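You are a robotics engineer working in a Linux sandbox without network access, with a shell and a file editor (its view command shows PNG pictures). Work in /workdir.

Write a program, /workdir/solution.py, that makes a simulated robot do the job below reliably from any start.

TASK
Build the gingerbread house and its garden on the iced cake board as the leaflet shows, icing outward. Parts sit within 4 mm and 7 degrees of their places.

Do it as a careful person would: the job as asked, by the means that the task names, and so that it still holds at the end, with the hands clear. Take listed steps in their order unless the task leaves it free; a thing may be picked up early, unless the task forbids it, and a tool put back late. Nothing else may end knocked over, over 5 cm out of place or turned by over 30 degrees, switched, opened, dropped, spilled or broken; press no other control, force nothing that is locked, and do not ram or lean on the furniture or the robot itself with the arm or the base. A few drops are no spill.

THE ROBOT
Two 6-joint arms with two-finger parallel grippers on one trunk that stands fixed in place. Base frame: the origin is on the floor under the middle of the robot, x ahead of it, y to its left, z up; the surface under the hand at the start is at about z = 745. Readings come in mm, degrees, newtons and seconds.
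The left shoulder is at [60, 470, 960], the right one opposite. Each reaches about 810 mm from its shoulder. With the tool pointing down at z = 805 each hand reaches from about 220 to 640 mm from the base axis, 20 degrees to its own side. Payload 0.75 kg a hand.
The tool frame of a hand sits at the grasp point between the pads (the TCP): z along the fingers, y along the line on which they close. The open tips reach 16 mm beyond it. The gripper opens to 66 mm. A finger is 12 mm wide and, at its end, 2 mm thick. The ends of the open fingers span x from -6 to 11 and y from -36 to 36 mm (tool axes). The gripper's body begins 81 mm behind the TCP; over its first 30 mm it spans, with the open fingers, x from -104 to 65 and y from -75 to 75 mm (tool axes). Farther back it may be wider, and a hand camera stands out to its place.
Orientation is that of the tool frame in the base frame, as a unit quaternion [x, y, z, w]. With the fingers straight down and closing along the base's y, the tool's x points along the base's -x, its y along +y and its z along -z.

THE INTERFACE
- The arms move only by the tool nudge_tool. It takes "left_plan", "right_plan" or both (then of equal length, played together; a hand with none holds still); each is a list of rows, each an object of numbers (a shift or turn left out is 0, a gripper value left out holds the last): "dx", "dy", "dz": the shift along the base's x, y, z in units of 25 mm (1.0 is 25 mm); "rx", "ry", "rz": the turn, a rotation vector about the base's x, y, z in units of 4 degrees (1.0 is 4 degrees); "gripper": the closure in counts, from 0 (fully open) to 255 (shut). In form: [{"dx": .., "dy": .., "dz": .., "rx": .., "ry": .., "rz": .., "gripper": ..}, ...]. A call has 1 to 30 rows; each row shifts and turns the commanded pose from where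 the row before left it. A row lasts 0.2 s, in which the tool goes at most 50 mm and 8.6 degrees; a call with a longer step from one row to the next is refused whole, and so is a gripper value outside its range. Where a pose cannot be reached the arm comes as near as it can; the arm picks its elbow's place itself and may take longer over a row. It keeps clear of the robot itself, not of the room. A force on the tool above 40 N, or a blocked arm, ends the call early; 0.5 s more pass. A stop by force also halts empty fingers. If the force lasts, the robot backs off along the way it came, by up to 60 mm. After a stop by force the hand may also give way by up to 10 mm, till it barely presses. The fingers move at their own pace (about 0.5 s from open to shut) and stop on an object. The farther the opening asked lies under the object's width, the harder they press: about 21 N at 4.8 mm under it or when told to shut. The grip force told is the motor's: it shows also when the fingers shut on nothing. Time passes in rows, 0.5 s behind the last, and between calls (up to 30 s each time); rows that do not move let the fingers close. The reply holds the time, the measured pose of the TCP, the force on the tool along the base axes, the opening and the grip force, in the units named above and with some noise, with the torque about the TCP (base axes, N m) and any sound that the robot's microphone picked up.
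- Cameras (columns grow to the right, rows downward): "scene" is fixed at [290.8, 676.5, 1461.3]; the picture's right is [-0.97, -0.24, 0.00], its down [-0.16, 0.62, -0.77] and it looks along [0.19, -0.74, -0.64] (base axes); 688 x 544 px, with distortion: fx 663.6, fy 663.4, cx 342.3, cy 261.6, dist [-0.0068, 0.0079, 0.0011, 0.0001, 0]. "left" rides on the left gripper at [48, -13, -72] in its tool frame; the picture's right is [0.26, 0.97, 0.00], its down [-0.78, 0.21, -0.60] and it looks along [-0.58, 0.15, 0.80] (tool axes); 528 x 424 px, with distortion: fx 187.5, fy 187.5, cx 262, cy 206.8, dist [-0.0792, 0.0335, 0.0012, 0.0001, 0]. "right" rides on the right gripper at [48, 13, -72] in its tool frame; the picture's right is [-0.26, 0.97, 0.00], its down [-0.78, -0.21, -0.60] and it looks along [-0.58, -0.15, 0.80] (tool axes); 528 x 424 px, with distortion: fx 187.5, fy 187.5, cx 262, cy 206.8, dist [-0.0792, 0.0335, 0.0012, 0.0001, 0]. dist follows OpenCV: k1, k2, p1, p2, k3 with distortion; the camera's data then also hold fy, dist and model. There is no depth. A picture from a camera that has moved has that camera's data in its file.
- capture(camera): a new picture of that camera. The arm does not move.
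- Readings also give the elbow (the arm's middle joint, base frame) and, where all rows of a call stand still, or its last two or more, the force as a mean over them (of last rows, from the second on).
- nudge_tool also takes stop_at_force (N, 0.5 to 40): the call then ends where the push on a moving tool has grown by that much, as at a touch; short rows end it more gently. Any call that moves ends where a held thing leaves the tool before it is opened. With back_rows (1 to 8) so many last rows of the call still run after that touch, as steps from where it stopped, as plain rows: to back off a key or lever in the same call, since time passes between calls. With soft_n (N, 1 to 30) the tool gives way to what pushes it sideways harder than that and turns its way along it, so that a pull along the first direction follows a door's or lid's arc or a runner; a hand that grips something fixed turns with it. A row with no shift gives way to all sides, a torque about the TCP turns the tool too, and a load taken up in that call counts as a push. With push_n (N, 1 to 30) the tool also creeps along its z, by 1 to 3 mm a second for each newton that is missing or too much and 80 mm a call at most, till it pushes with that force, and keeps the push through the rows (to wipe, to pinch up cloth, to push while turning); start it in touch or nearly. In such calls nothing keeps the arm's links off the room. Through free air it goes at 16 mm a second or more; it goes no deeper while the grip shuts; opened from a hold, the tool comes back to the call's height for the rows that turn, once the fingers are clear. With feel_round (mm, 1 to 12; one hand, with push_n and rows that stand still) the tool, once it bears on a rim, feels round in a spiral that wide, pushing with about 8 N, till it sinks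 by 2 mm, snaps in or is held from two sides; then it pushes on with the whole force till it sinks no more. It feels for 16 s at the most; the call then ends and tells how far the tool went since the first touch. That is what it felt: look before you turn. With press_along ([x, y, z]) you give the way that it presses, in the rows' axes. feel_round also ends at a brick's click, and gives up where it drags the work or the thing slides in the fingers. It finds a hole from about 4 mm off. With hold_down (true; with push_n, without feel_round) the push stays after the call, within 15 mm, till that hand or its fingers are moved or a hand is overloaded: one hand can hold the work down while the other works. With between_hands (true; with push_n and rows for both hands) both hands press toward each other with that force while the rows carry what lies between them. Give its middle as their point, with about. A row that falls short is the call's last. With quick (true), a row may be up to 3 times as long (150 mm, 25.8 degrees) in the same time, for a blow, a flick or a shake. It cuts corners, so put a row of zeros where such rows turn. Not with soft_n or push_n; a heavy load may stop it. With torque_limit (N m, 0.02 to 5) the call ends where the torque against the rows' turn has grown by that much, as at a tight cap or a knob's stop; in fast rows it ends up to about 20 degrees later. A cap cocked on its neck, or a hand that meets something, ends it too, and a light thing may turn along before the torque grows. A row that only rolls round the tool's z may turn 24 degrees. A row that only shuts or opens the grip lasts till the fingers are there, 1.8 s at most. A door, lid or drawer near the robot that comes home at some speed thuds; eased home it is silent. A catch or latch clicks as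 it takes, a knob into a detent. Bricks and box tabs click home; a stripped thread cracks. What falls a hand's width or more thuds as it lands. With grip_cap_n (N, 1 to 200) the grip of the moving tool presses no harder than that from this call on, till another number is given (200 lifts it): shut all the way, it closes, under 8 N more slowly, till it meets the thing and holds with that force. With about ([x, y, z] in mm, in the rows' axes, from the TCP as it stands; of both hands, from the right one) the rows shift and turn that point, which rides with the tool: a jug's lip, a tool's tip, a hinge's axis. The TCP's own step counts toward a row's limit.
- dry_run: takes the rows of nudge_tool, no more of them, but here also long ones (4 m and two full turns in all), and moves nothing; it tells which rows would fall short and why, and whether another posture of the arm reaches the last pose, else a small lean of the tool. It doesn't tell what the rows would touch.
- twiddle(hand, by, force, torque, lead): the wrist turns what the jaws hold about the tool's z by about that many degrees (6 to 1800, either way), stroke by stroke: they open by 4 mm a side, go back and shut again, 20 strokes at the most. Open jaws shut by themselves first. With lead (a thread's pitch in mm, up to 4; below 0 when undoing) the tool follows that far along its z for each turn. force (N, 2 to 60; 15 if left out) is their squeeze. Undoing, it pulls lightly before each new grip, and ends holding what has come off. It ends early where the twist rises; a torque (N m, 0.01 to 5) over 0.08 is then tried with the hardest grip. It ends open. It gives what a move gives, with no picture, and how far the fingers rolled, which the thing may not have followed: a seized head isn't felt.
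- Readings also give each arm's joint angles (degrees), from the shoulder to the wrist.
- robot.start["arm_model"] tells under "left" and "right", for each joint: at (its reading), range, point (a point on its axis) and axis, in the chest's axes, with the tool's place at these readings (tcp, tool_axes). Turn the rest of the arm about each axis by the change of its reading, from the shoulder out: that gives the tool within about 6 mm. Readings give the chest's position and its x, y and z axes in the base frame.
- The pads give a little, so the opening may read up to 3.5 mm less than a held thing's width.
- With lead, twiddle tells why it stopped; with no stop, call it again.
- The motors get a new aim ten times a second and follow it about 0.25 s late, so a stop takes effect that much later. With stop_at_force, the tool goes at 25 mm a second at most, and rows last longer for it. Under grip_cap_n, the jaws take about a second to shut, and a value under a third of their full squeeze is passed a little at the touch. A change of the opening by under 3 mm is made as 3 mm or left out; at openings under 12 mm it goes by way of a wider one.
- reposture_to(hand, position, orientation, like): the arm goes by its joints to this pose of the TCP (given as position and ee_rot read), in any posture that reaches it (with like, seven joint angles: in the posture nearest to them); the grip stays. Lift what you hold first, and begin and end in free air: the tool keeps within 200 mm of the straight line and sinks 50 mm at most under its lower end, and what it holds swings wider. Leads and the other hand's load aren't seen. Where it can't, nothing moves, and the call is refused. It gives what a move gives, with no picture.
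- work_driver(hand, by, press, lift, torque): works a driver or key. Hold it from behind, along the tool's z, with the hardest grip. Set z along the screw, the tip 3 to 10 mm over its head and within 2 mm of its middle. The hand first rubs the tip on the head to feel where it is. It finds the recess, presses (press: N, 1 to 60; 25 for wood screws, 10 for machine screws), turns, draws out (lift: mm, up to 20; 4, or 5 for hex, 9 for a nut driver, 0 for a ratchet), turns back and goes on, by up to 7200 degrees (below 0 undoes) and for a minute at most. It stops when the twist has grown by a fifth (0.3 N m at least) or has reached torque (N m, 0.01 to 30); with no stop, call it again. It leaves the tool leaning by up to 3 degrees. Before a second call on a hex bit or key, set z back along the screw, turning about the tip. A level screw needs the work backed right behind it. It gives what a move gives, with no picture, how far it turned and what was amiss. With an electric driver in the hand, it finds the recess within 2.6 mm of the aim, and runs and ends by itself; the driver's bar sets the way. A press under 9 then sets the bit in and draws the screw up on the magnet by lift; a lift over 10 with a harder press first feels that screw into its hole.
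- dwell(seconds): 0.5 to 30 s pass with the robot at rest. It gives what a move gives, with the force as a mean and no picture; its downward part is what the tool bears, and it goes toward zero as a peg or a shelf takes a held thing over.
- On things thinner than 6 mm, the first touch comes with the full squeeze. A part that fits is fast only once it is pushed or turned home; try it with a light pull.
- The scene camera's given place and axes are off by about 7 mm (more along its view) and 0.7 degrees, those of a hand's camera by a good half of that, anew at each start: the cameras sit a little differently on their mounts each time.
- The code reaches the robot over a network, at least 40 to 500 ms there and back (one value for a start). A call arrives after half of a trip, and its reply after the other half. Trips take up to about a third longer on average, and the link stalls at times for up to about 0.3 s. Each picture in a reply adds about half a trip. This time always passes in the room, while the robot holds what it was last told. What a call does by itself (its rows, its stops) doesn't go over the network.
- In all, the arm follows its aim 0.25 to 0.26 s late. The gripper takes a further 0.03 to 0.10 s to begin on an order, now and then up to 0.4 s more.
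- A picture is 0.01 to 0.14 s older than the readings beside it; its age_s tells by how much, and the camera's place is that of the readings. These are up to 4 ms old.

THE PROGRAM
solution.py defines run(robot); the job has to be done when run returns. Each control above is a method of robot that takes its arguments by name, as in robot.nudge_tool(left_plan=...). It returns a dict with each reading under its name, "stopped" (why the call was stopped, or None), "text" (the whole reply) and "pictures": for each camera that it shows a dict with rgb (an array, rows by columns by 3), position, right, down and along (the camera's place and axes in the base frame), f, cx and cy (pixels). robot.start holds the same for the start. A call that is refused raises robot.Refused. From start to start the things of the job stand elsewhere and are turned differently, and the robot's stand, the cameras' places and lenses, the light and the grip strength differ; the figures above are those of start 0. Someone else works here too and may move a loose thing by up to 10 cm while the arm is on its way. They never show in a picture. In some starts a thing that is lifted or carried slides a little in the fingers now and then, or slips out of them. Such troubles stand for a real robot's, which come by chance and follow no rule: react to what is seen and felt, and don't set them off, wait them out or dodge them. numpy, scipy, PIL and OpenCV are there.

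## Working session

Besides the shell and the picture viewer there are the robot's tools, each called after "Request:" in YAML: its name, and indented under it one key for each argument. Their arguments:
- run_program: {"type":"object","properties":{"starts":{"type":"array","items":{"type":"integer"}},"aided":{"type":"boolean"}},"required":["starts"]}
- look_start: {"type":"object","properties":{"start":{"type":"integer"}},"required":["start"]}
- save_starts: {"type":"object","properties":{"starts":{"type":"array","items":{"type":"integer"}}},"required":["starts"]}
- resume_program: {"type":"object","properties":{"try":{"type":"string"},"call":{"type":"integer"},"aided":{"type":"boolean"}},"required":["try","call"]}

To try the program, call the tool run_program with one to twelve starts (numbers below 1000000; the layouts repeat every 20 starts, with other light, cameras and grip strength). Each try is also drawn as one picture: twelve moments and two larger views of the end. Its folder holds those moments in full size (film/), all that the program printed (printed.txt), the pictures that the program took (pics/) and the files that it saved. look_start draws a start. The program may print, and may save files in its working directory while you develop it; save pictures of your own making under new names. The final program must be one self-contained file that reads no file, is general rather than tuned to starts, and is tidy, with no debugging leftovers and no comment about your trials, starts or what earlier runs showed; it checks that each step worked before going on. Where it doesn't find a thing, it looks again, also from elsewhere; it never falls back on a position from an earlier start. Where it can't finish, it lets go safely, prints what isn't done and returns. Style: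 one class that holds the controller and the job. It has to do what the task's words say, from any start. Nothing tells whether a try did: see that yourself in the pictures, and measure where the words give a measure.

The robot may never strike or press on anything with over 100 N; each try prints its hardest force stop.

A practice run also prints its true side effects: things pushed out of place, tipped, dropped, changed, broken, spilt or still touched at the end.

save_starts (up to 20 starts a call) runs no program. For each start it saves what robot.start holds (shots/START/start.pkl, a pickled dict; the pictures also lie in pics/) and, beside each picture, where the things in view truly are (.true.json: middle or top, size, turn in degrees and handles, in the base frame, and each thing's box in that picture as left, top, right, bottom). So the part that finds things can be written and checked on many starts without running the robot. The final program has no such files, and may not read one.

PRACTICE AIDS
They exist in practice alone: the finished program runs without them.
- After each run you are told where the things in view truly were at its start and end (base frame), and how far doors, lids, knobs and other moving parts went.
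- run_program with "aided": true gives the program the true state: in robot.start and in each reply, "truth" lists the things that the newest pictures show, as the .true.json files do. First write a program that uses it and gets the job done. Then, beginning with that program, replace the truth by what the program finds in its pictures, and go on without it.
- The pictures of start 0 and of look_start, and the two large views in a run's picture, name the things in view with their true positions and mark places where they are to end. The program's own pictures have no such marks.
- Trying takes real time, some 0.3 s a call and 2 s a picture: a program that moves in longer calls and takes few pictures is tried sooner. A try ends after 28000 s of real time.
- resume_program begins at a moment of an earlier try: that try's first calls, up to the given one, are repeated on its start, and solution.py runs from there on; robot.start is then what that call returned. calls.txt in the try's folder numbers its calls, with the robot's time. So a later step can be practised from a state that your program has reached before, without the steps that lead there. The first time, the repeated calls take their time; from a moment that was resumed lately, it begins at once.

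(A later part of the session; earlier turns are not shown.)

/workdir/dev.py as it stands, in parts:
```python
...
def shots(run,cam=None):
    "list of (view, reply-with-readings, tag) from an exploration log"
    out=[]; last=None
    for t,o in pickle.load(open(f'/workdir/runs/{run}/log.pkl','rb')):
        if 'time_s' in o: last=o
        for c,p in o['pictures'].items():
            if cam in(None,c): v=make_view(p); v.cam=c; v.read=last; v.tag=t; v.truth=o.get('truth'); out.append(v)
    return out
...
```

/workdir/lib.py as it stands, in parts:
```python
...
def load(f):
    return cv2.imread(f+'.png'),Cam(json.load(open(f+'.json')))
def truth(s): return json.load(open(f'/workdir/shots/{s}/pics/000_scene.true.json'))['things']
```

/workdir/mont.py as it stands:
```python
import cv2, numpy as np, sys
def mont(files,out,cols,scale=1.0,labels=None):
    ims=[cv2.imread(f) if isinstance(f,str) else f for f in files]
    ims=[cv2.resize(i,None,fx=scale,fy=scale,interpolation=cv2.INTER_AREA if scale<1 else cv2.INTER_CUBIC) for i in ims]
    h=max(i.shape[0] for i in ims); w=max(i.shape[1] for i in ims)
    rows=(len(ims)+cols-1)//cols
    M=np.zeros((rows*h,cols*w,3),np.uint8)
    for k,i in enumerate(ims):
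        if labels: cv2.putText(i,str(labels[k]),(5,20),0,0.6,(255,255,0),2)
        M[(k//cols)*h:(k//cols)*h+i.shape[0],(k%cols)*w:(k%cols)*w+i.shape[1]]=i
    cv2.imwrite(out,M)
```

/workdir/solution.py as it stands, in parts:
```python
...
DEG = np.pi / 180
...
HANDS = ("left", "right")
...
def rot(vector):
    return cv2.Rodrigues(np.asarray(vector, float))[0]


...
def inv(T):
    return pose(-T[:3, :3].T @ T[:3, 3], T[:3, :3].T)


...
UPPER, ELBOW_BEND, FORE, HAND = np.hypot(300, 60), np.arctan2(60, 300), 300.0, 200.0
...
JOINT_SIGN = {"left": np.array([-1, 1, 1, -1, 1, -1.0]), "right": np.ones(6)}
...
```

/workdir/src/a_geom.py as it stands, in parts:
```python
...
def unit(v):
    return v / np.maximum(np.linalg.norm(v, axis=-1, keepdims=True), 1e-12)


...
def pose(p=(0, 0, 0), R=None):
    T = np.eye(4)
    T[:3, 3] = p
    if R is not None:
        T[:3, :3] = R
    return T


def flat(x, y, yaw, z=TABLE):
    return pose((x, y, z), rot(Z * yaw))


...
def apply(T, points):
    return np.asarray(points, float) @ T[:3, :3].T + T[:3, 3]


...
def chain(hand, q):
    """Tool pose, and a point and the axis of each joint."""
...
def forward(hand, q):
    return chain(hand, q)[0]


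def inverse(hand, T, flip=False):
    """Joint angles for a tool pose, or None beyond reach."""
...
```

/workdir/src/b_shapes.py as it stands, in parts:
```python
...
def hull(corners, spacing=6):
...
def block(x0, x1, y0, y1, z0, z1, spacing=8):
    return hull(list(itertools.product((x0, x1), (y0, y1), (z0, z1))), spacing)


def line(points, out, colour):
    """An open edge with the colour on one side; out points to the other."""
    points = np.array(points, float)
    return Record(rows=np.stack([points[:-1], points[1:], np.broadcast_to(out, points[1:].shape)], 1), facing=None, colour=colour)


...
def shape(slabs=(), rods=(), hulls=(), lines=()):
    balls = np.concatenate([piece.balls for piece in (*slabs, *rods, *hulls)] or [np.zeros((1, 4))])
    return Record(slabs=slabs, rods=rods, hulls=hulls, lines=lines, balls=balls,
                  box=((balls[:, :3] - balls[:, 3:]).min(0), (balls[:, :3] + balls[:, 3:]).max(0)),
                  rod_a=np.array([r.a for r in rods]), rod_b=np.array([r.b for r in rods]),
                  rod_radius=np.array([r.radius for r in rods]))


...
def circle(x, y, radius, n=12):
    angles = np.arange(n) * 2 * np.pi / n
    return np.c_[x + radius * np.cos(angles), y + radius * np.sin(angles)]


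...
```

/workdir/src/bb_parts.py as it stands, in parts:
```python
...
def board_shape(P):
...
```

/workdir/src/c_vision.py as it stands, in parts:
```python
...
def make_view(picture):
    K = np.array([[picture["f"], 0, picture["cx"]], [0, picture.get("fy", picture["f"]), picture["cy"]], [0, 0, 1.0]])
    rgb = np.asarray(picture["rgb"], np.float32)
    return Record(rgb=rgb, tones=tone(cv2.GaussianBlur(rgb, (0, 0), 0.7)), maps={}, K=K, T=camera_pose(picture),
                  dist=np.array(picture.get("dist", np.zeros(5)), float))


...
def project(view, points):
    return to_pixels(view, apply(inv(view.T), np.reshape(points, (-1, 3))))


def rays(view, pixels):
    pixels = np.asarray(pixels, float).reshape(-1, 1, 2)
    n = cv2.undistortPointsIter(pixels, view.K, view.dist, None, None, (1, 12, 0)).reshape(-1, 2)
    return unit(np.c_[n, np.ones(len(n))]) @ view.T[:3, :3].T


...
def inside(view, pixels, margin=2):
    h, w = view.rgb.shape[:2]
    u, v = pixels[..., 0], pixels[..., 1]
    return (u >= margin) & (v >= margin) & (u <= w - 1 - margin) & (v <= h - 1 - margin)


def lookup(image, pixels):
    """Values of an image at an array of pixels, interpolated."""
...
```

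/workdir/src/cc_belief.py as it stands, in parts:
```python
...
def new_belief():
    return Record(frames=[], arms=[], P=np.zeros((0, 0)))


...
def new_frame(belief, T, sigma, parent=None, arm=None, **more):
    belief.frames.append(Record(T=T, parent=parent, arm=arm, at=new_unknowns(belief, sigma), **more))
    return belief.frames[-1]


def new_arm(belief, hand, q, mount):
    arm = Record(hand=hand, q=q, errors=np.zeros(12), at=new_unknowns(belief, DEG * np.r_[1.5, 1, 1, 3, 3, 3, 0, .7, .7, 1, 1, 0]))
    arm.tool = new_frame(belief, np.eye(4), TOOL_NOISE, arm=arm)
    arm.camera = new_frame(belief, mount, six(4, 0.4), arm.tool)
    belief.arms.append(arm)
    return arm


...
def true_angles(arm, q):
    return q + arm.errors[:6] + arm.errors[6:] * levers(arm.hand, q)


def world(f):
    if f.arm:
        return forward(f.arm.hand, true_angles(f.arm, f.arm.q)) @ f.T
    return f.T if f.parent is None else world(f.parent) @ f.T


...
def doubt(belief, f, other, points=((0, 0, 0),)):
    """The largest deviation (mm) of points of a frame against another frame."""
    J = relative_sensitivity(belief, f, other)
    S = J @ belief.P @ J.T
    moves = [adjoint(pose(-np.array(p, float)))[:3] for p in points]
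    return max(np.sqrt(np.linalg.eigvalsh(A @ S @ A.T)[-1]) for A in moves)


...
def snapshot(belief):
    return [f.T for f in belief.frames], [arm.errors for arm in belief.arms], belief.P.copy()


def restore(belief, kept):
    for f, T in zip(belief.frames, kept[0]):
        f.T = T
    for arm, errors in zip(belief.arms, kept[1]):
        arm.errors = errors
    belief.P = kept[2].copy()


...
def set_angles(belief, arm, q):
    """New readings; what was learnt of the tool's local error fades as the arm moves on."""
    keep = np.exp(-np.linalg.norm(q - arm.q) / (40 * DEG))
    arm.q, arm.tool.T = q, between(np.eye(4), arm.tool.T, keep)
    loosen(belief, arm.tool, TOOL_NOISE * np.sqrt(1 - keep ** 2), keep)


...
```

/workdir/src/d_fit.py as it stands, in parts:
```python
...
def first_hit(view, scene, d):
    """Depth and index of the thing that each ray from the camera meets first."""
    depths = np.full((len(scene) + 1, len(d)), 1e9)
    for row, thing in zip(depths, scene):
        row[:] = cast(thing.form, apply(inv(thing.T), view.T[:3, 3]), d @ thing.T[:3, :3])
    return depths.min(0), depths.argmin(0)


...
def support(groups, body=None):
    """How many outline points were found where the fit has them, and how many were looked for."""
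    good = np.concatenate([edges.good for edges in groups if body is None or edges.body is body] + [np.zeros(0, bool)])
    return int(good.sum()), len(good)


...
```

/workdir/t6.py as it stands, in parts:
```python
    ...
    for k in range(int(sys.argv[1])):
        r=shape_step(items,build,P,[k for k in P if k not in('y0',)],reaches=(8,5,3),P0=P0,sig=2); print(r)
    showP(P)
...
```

View /workdir/v/a.png

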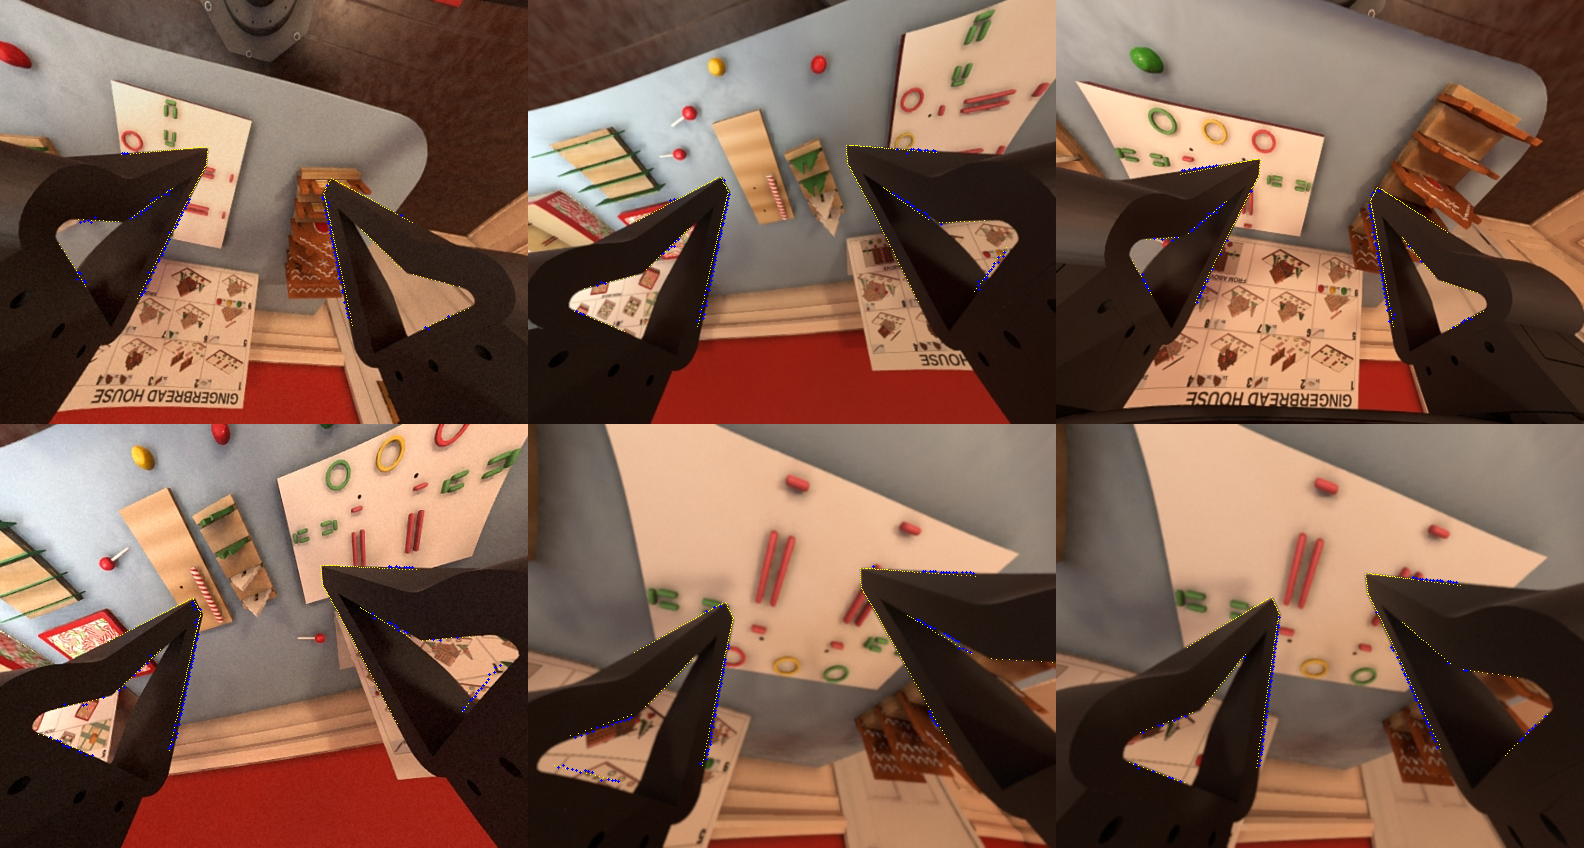

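```bash
cd /workdir; sed -i "s/P0=P0,sig=2); print(r)/P0=P0,sig=4); print(r[0])/; s/if k not in('y0',)/if k not in('ax',)/" t6.py; python t6.py 8
```

```text
[0.56 0.77]
[0.7  0.48]
[0.82 0.29]
[0.82 0.2 ]
[0.82 0.18]
[0.82 0.18]
[0.82 0.19]
[0.82 0.18]
{'y0': -0.1, 'sl': 6.9, 'bx': -0.4, 'cx': -22.2, 'ax': 8.0, 'tz': 15.1, 'ax2': 9.1, 'ay': 2.3, 'dx': 17.2, 'dy': 19.3, 'w0': 6.6, 'w1': 10.6, 'w2': -43.0, 'w3': -50.4, 'w4': -56.7, 'w5': -56.7}
left [ 0.1  -0.11 -1.24 -0.1   0.04  0.02  0.8 ] [3.17 2.45 2.81 0.14 0.19 0.17 0.12]
[[-1.36 -2.15 -2.83  0.21  0.13  0.11  0.83]
 [ 2.44  2.02 -1.06 -0.11  0.09 -0.03  0.79]
 [-0.58  1.14 -1.23 -0.12  0.06  0.05  0.89]
 [ 5.73  0.25 -5.21 -0.02  0.08 -0.07  0.77]
 [-1.28  0.63  3.4   0.02 -0.07 -0.16  0.79]
 [-1.03  3.28 -0.94 -0.33  0.26 -0.08  0.76]
 [-3.44 -0.93  1.02 -0.17 -0.1   0.35  0.85]
 [-3.57 -1.84  0.68 -0.11 -0.05  0.28  0.95]
 [-3.52 -1.33  0.64 -0.07 -0.02  0.38  0.98]]
right [-0.66 -1.    1.18 -0.06 -0.01 -0.08  0.84] [3.52 2.32 3.47 0.19 0.21 0.19 0.08]
[[-2.81  0.79 -1.21 -0.06 -0.2  -0.31  0.87]
 [-0.32  3.01  0.58 -0.14 -0.07 -0.21  0.94]
 [ 0.45 -2.42  5.03  0.19 -0.13 -0.02  0.71]
 [-5.2   0.54 -0.81  0.02  0.08 -0.09  0.78]
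 [-1.94 -5.82  2.43 -0.14  0.21 -0.05  0.85]
 [ 5.61 -3.08 -3.05 -0.22  0.28 -0.18  0.81]
 [-3.89 -3.24  5.1  -0.   -0.14  0.12  0.95]
 [-4.09 -2.79  5.23 -0.06 -0.36  0.16  0.88]
 [-3.95 -2.95  5.16 -0.07 -0.14  0.07  0.89]]
```

```bash
cd /workdir; cat > src/bc_robot.py <<'E'
# ---------------------------------------------------------------- the robot's own shapes
# A finger's frame is the tool's, shifted out along y to the finger's tip.

def finger_shape(side):
    flip = np.array([1, side, 1])

    def inner(x, z):
        return x, (15 - z) * 0.0986, z

    def edge(points, out):
        return line(np.array(points) * flip, np.array(out) * flip, "finger")

    wedge = [inner(-0.4, 15.5), inner(9, 15.5), (-0.4, 2.3, 15.5), (9.1, 2.3, 15.5), inner(-22.2, -45), inner(21, -45),
             (-10, 27.8, -45), (21.3, 27.8, -45)]
    base = [inner(-22.2, -45), inner(21, -40), inner(-26, -56), inner(29, -52), inner(-20, -82), inner(21, -82),
            (-10, 27.8, -45), (21, 26, -40), (29, 33, -52), (-20, 36, -62), (-20, 38, -82), (21, 38, -82)]
    return shape(hulls=[hull(np.array(wedge) * flip, 4), hull(np.array(base) * flip)],
                 lines=[edge([inner(-0.4, 15.5), inner(-22.2, -45)], (-1, -0.3, 0.3)),
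                        edge([inner(8, 15.1), inner(-0.4, 15.1)], (0, -1, 1)),
                        edge([(9.1, 2.3, 15), (17.2, 19.3, -25)], (1, 1, 0.3)),
                        edge([inner(8.1, -28), inner(10.6, -41)], (-1, -0.2, 0)),
                        edge([inner(10, -43), inner(17, -50.4)], (-1, 0, -1)),
                        edge([inner(15, -56.7), inner(6, -56.7)], (0, 0, 1))])


def palm_shape(side):
    """The gripper's body with both camera housings and the wrist; side is that of the camera along y."""
    return shape(hulls=[block(-24, 24, -75, 75, -112, -81), block(-105, -58, -22, 22, -135, -92), block(-60, 24, -24, 24, -165, -100),
                        block(24, 66, side * 13 - 18, side * 13 + 18, -108, -70)],
                 rods=[rod((0, 0, -150), (0, 0, -200), 32, "finger")])


FINGERS = {side: finger_shape(side) for side in (-1, 1)}
PALMS = {"left": palm_shape(-1), "right": palm_shape(1)}
FOREARM = shape(rods=[rod((0, 0, 0), (0, 0, FORE), 33, "finger")])
UPPER_ARM = shape(rods=[rod((0, 0, 0), (0, 0, UPPER), 55, "finger")])


def solid(form, T, colour="finger", body=None):
    return Record(form=form, T=T, colour=colour, body=body)


def hand_solids(hand, T, gap):
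    return [solid(FINGERS[side], T @ pose(Y * side * gap / 2)) for side in (-1, 1)] + [solid(PALMS[hand], T)]


def arm_solids(hand, q):
    _, points, _ = chain(hand, q)
    return [solid(form, pose(points[k], rot(Z * q[0]) @ rot(Y * lean)))
            for form, k, lean in ((FOREARM, 2, q[1] + q[2]), (UPPER_ARM, 1, q[1] + ELBOW_BEND))]


E
cat >> dev.py <<'E'
def read_angles(o,h):
    q=np.delete(o[h+'_joint angles'],2)*JOINT_SIGN[h]*DEG
    return q
def offline(run,start):
    "calibrates from an exploration log; gives Record with belief, arms, board, views"
    o=pickle.load(open(f'/workdir/shots/{start}/start.pkl','rb')); V=shots(run); b=new_belief(); W=Record(belief=b,arms={},views=V,M={},start=o,bodies=[],gap={h:66 for h in HANDS})
    t=json.load(open(f'/workdir/shots/{start}/pics/000_scene.true.json'))['things']; W.truth={}
    for x in t+[x for v in V for x in (v.truth or [])]: 
        if not any(np.linalg.norm(np.subtract(y['centre'],x['centre']))<3 for y in W.truth.setdefault(x['name'],[])): W.truth[x['name']].append(x)
    t=W.truth['iced cake board'][0]
    W.board=new_frame(b,flat(*t['centre'][:2],t['yaw']*DEG,758),six([.3,.3,1],[0,0,.3]),form=board_shape(BP),colour='icing'); W.bodies.append(W.board)
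    for h in HANDS:
        v=make_view(o['pictures'][h]); q=read_angles(o,h); W.M[h]=inv(forward(h,q))@v.T; a=W.arms[h]=new_arm(b,h,q,W.M[h]); v.frame=a.camera
        F=[new_frame(b,pose((0,s*o[h+'_finger_gap']/2,0)),six(0,0),a.tool,colour='finger',form=FINGERS[s]) for s in(-1,1)]
        g=fit(b,v,F,lambda:[],(8,4,2.5),(9,6,4,2.5,1.5))
    def scene(): 
        S=[solid(x.form,world(x),x.colour,x) for x in W.bodies]
        for h,a in W.arms.items(): S+=hand_solids(h,world(a.tool),W.gap[h])+arm_solids(h,true_angles(a,a.q))
        return S
    def setup(v):
        for h,a in W.arms.items():
            q=read_angles(v.read,h); W.gap[h]=v.read[h+'_finger_gap']
            if h==v.cam:
                if not hasattr(v,'given'): v.given=v.T
                q=inverse(h,v.given@inv(W.M[h]),q[4]<0); v.frame=a.camera
            set_angles(b,a,q)
        v.T=world(v.frame)
    W.scene=scene; W.setup=setup
    for v in V:
        if v.cam=='scene': continue
        setup(v); kept=snapshot(b); d=doubt(b,W.board,v.frame)
        g=fit(b,v,[W.board],scene,(8,4,2.5),(7,5,3.5,2.5,1.5) if d>3 else ()); n,m=support(g); v.sup=(round(d,1),n,m)
        if n<30 or n<.5*m: restore(b,kept)
    return W
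E
cat > t7.py <<'E'
from dev import *
import time; t=time.time()
W=offline('006_start19',19); print(time.time()-t,[v.sup for v in W.views]); 
for h,a in W.arms.items(): print(a.errors/DEG)
ims=[]
for i in (16,18,19,20,21,22):
    v=W.views[i]; W.setup(v); S=[s for s in W.scene()][1:6]
    u=np.mgrid[0:424:.25,0:528:.25][::-1][:,600:1500,700:1700]; d=rays(v,u.reshape(2,-1).T[::1]) if 0 else None
    us=np.mgrid[130:400:.5,130:450:.5][::-1].transpose(1,2,0); d=rays(v,us.reshape(-1,2))
    D=np.concatenate([first_hit(v,S,x)[0] for x in np.array_split(d,20)]).reshape(us.shape[:2]).clip(0,1000).astype('float32')
    im=(255*(lookup(v.rgb,us)[...,::-1]/255)**.55).astype('uint8'); e=np.abs(cv2.Laplacian(D,-1))>2.5; im[e&(D<1000)]=(0,255,255); ims.append(im[::-1,::-1])
mont(ims,'v/a.png',3)
E
python t7.py
```

```text
3.2206473350524902 [(np.float64(26.9), 405, 419), (np.float64(0.8), 476, 507), (np.float64(0.2), 420, 448), (np.float64(0.1), 405, 431), (np.float64(0.1), 395, 419), (np.float64(0.1), 397, 414), (np.float64(1.1), 437, 460), (np.float64(1.3), 374, 382), (np.float64(25.4), 389, 398), (np.float64(1.0), 497, 525), (np.float64(0.2), 480, 505), (np.float64(0.1), 420, 428), (np.float64(0.1), 409, 424), (np.float64(0.1), 381, 391), (np.float64(1.1), 486, 496), (np.float64(1.3), 388, 396), (np.float64(2.7), 296, 320), (np.float64(0.4), 299, 324), (np.float64(0.3), 306, 326), (np.float64(0.2), 290, 317), (np.float64(0.2), 295, 322), (np.float64(0.2), 291, 313), (np.float64(0.2), 293, 315)]
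[-0.53  0.45 -0.65  1.51  0.8  -1.72  0.    0.07  0.05 -0.03  0.21  0.  ]
[-0.36  0.52 -1.01  0.46  1.85  1.52  0.    0.25 -0.29 -0.07 -0.34  0.  ]
```

View /workdir/v/a.png

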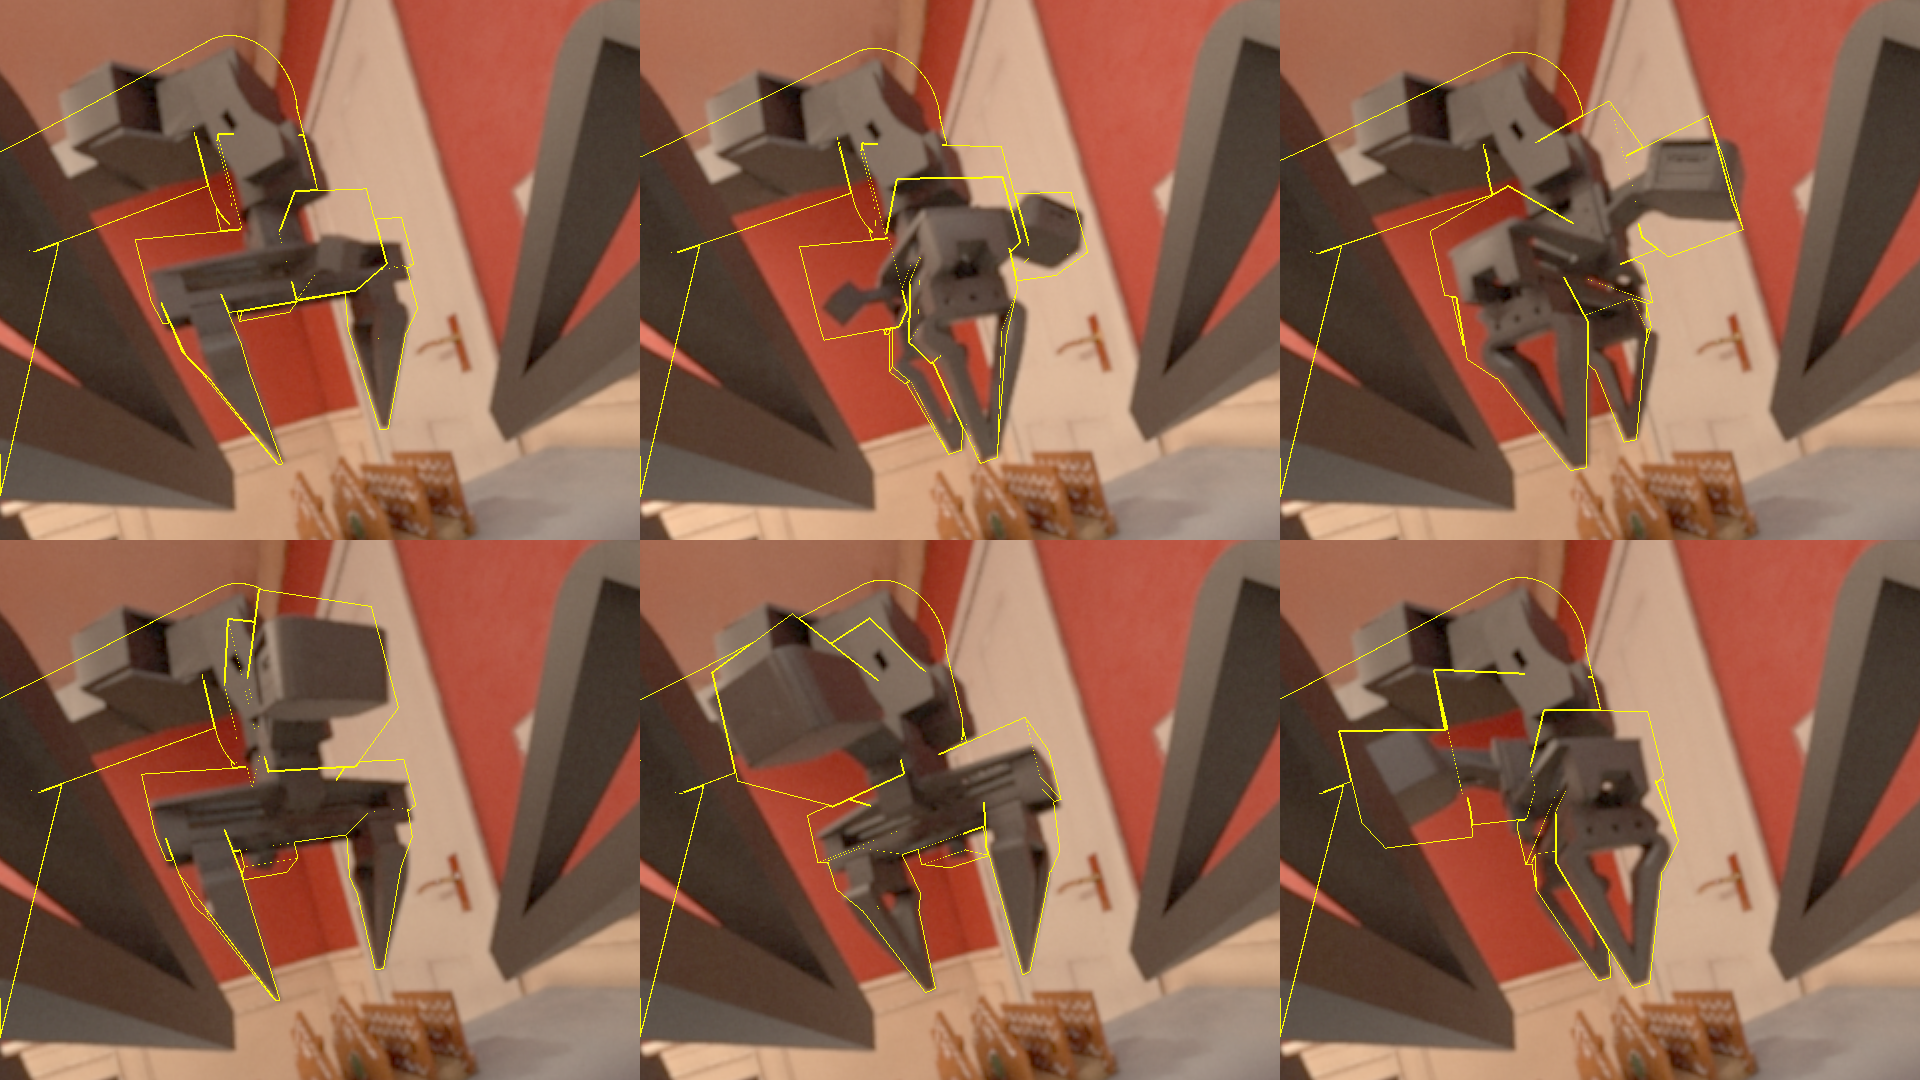

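```bash
cd /workdir; python - <<'E'
s=open('src/bc_robot.py').read()
s=s.replace("(-10, 27.8, -45), (21.3, 27.8, -45)]","(-22.2, 27.8, -45), (21.3, 27.8, -45)]")
s=s.replace("(-10, 27.8, -45), (21, 26, -40), (29, 33, -52), (-20, 36, -62), (-20, 38, -82), (21, 38, -82)]","(-22.2, 27.8, -45), (21, 26, -40), (29, 32, -52), (-26, 32, -56), (-20, 36, -82), (21, 36, -82)]")
s=s.replace("block(-24, 24, -75, 75, -112, -81), block(-105, -58, -22, 22, -135, -92), block(-60, 24, -24, 24, -165, -100)","block(-24, 24, -75, 75, -108, -81), block(-108, -58, -22, 22, -137, -95), block(-60, 24, -24, 24, -150, -100)")
s=s.replace("side * 13 + 18, -108, -70)","side * 13 + 18, -100, -68)")
open('src/bc_robot.py','w').write(s)
E
cat > t8.py <<'E'
from dev import *
Ws={s:offline(f'005_start{s}',s) for s in(9,6,12)}
def ortho(v,T,x0,x1,z0,z1,y,s=4):
    X_,Z_=np.meshgrid(np.arange(x0,x1,1/s),np.arange(z1,z0,-1/s)); P=apply(T,np.c_[X_.ravel(),np.full(X_.size,y),Z_.ravel()])
    im=lookup(v.rgb,project(v,P).reshape(X_.shape+(2,))); im=(255*(im[...,::-1]/255)**.7).astype('uint8').copy()
    for x in range(-60,61,10):
        for z in range(0,131,10): cv2.circle(im,(int((x-x0)*s),int((z1-z)*s)),2 if x==0 or z%50==0 else 1,(255,255,0),-1)
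    return im
if __name__=='__main__':
  ims=[]
  for s,W in Ws.items():
    print(s,[ (int(v.sup[1])) for v in W.views[1:]],list(W.truth)); 
    for name,k,idx in (('gingerbread wall',0,{9:32,6:30,12:32}),('door gable',0,{9:33,6:31,12:33}),('window gable',0,{9:35,6:33,12:35}),('gingerbread roof panel',0,{9:36,6:34,12:36})):
        t=sorted(W.truth[name],key=lambda t:t['centre'][0])[k]; v=W.views[idx[s]]; W.setup(v)
        ims.append(ortho(v,flat(*t['centre'][:2],t['yaw']*DEG,753),-70,70,-5,135,-3.5,3.5))
  mont(ims,'v/a.png',4)
E
python t8.py
```

```text
9 [319, 396, 470, 542, 443, 602, 616, 497, 318, 438, 332, 195, 288, 227, 37, 0, 284, 236, 291, 319, 395, 510, 543, 469, 477, 445, 451, 462, 273, 175, 123, 128, 219, 227, 256, 191, 114] ['iced cake board', 'gingerbread wall', 'door gable', 'gingerbread roof panel', 'window gable', 'green tree cookie', 'white tree cookie', 'peppermint stick', 'lollipop', 'red gumdrop', 'yellow gumdrop', 'green gumdrop']
6 [298, 383, 462, 466, 461, 529, 613, 462, 414, 482, 325, 222, 287, 244, 79, 0, 282, 322, 394, 483, 559, 514, 530, 468, 394, 462, 300, 199, 163, 179, 137, 220, 145, 89, 45] ['iced cake board', 'gingerbread wall', 'door gable', 'gingerbread roof panel', 'window gable', 'green tree cookie', 'white tree cookie', 'peppermint stick', 'lollipop', 'red gumdrop', 'yellow gumdrop']
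12 [259, 261, 335, 439, 492, 476, 424, 492, 384, 356, 277, 182, 339, 266, 180, 13, 194, 77, 270, 355, 390, 459, 510, 496, 451, 446, 433, 422, 293, 158, 143, 249, 321, 227, 242, 146, 0] ['iced cake board', 'gingerbread wall', 'door gable', 'gingerbread roof panel', 'window gable', 'green tree cookie', 'white tree cookie', 'peppermint stick', 'lollipop', 'red gumdrop', 'yellow gumdrop', 'green gumdrop', 'long slotted holder', 'candy board', 'short slotted holder', 'gingerbread house leaflet']
```

View /workdir/v/a.png

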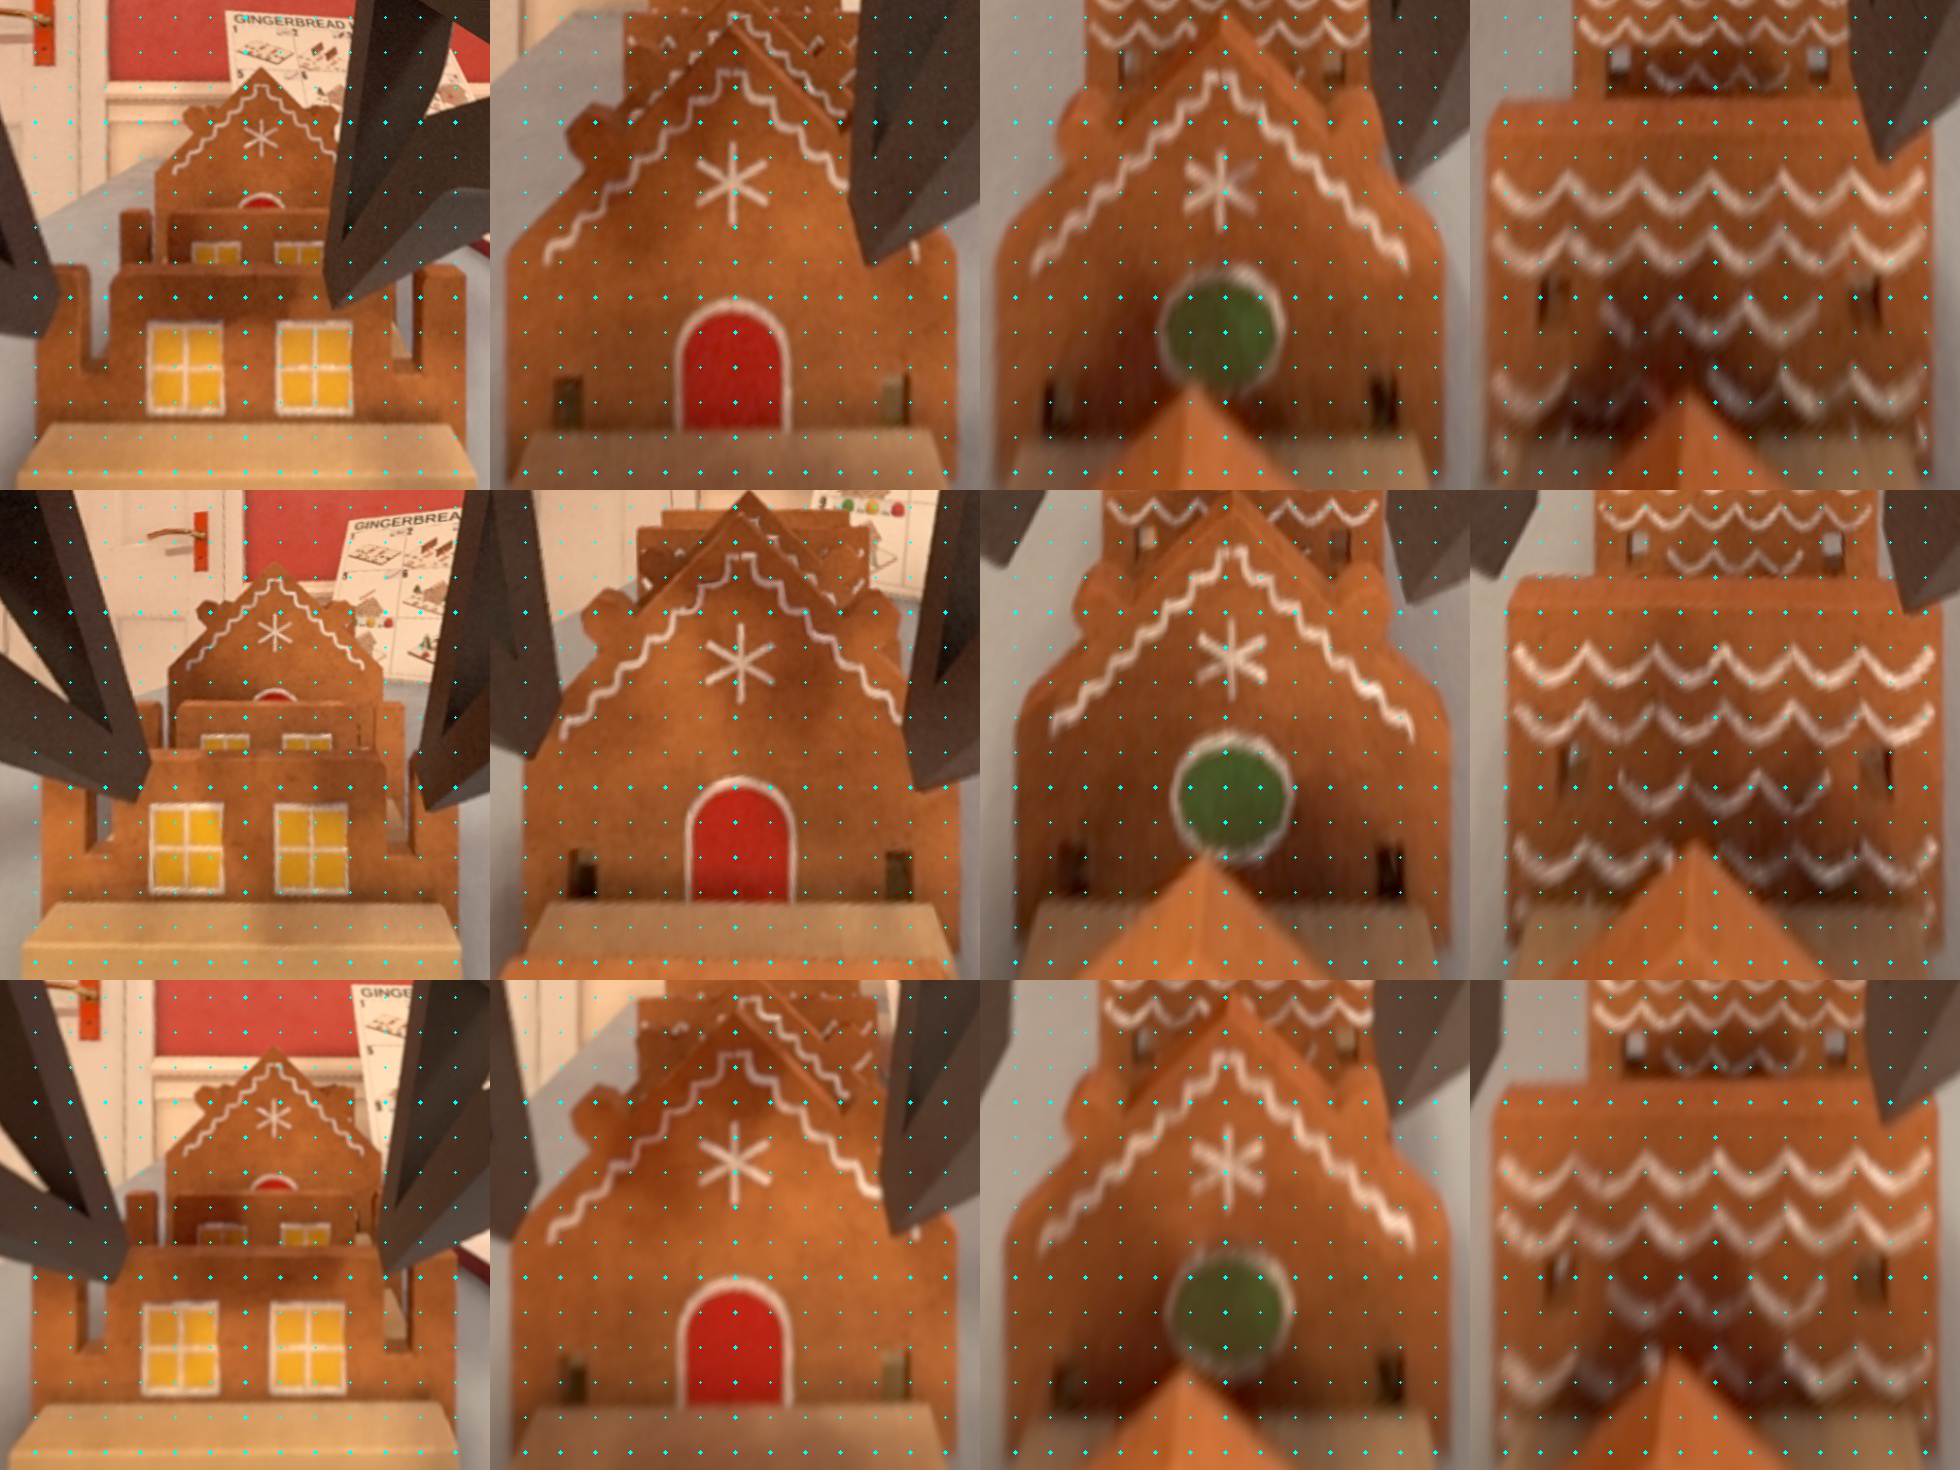

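```bash
cd /workdir; cat > t9.py <<'E'
from t8 import *
ims=[]
def best(W,p,n,k=0,mind=0):
    c=[]
    for v in W.views[1:]:
        W.setup(v); d=v.T[:3,3]-p; L=np.linalg.norm(d); uv=project(v,p)
        if inside(v,uv,25)[0] and first_hit(v,W.scene()[1:],rays(v,uv+np.array([[0,0],[12,0],[-12,0],[0,12],[0,-12]])))[0].min()>L: c.append((-(d@n if n is not None else L)/L**2,id(v),v))
    c.sort(); v=c[min(k,len(c)-1)][2]; W.setup(v); return v
for s in (9,6,12):
    W=Ws[s]
    for name,k in (('green tree cookie',1),('white tree cookie',0)):
        t=sorted(W.truth[name],key=lambda t:t['centre'][0])[k]; T=flat(*t['centre'][:2],t['yaw']*DEG,753); v=best(W,T[:3,3]+Z*40,-T[:3,1])
        ims.append(ortho(v,T,-40,40,-5,95,-3.5,4.5))
def crop(W,t,k,r=45):
    p=np.array(t['centre']); v=best(W,p,None,k); e=v.T[:3,3]; z=unit(p-e); x=unit(np.cross(z,Z)); y=np.cross(z,x)
    a,b=np.meshgrid(np.linspace(-r*.8,r*.8,360),np.linspace(-r,r,450)); P=p+a[...,None]*x+b[...,None]*y
    im=lookup(v.rgb,project(v,P).reshape(450,360,2))[...,::-1].astype('uint8').copy()
    for i in range(-30,31,10):
        for j in range(-40,41,10): cv2.circle(im,(int(180+i*225/r),int(225+j*225/r)),1,(255,255,0),-1)
    cv2.putText(im,'el %.0f d %.0f'%(np.arcsin(-z[2])/DEG,np.linalg.norm(p-e)),(5,20),0,.6,(255,255,255),1); return im
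ims+=[crop(Ws[9],Ws[9].truth['lollipop'][0],0),crop(Ws[9],Ws[9].truth['lollipop'][0],2),crop(Ws[9],Ws[9].truth['red gumdrop'][0],0),crop(Ws[9],Ws[9].truth['red gumdrop'][0],3),crop(Ws[6],Ws[6].truth['yellow gumdrop'][0],0),crop(Ws[12],Ws[12].truth['green gumdrop'][0],0)]
ims+=[crop(Ws[s],Ws[s].truth['peppermint stick'][0],k,130) for s,k in((9,0),(6,0),(12,2))]+[crop(Ws[12],Ws[12].truth['short slotted holder'][0],k,120) for k in(0,4)]+[crop(Ws[12],Ws[12].truth['long slotted holder'][0],8,190)]
mont(ims,'v/a.png',6)
for n in('long slotted holder','candy board','short slotted holder','gingerbread house leaflet','peppermint stick','gingerbread wall','green tree cookie','lollipop','green gumdrop'): print(Ws[12].truth[n][0])
E
python t9.py
```

```text
{'name': 'long slotted holder', 'centre': [490.0, 254.0, 758.0], 'size': [110.0, 296.0, 26.0], 'yaw': -93.0, 'tilt': 0, 'foot_top_z': [745.0, 771.0]}
{'name': 'candy board', 'centre': [469.0, -422.0, 754.0], 'size': [90.0, 250.0, 19.0], 'yaw': -89.0, 'tilt': 0, 'foot_top_z': [745.0, 764.0]}
{'name': 'short slotted holder', 'centre': [439.0, -284.0, 753.0], 'size': [70.0, 186.0, 17.0], 'yaw': -103.0, 'tilt': 0, 'foot_top_z': [745.0, 762.0]}
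{'name': 'gingerbread house leaflet', 'centre': [755.0, -69.0, 878.0], 'size': [420.0, 193.0, 265.0], 'yaw': -90.0, 'tilt': 0, 'foot_top_z': [745.0, 1010.0]}
{'name': 'peppermint stick', 'centre': [520.0, -396.0, 768.0], 'size': [12.0, 12.0, 120.0], 'yaw': -89.0, 'tilt': 90, 'foot_top_z': [762.0, 774.0], 'box': [402, 337, 464, 370]}
{'name': 'gingerbread wall', 'centre': [360.0, 260.0, 782.0], 'size': [122.0, 7.0, 58.0], 'yaw': -93.0, 'tilt': 0, 'foot_top_z': [753.0, 811.0], 'box': [210, 160, 229, 206]}
{'name': 'green tree cookie', 'centre': [366.0, -268.0, 788.0], 'size': [60.0, 7.0, 70.0], 'yaw': -103.0, 'tilt': 0, 'foot_top_z': [753.0, 823.0], 'box': [311, 309, 323, 352]}
{'name': 'lollipop', 'centre': [597.0, -320.0, 753.0], 'size': [23.0, 23.0, 64.0], 'yaw': 108.0, 'tilt': 79, 'foot_top_z': [736.0, 770.0], 'box': [431, 300, 455, 325]}
{'name': 'green gumdrop', 'centre': [288.0, -457.0, 756.0], 'size': [24.0, 24.0, 23.0], 'yaw': -116.0, 'tilt': 0, 'foot_top_z': [745.0, 768.0]}
```

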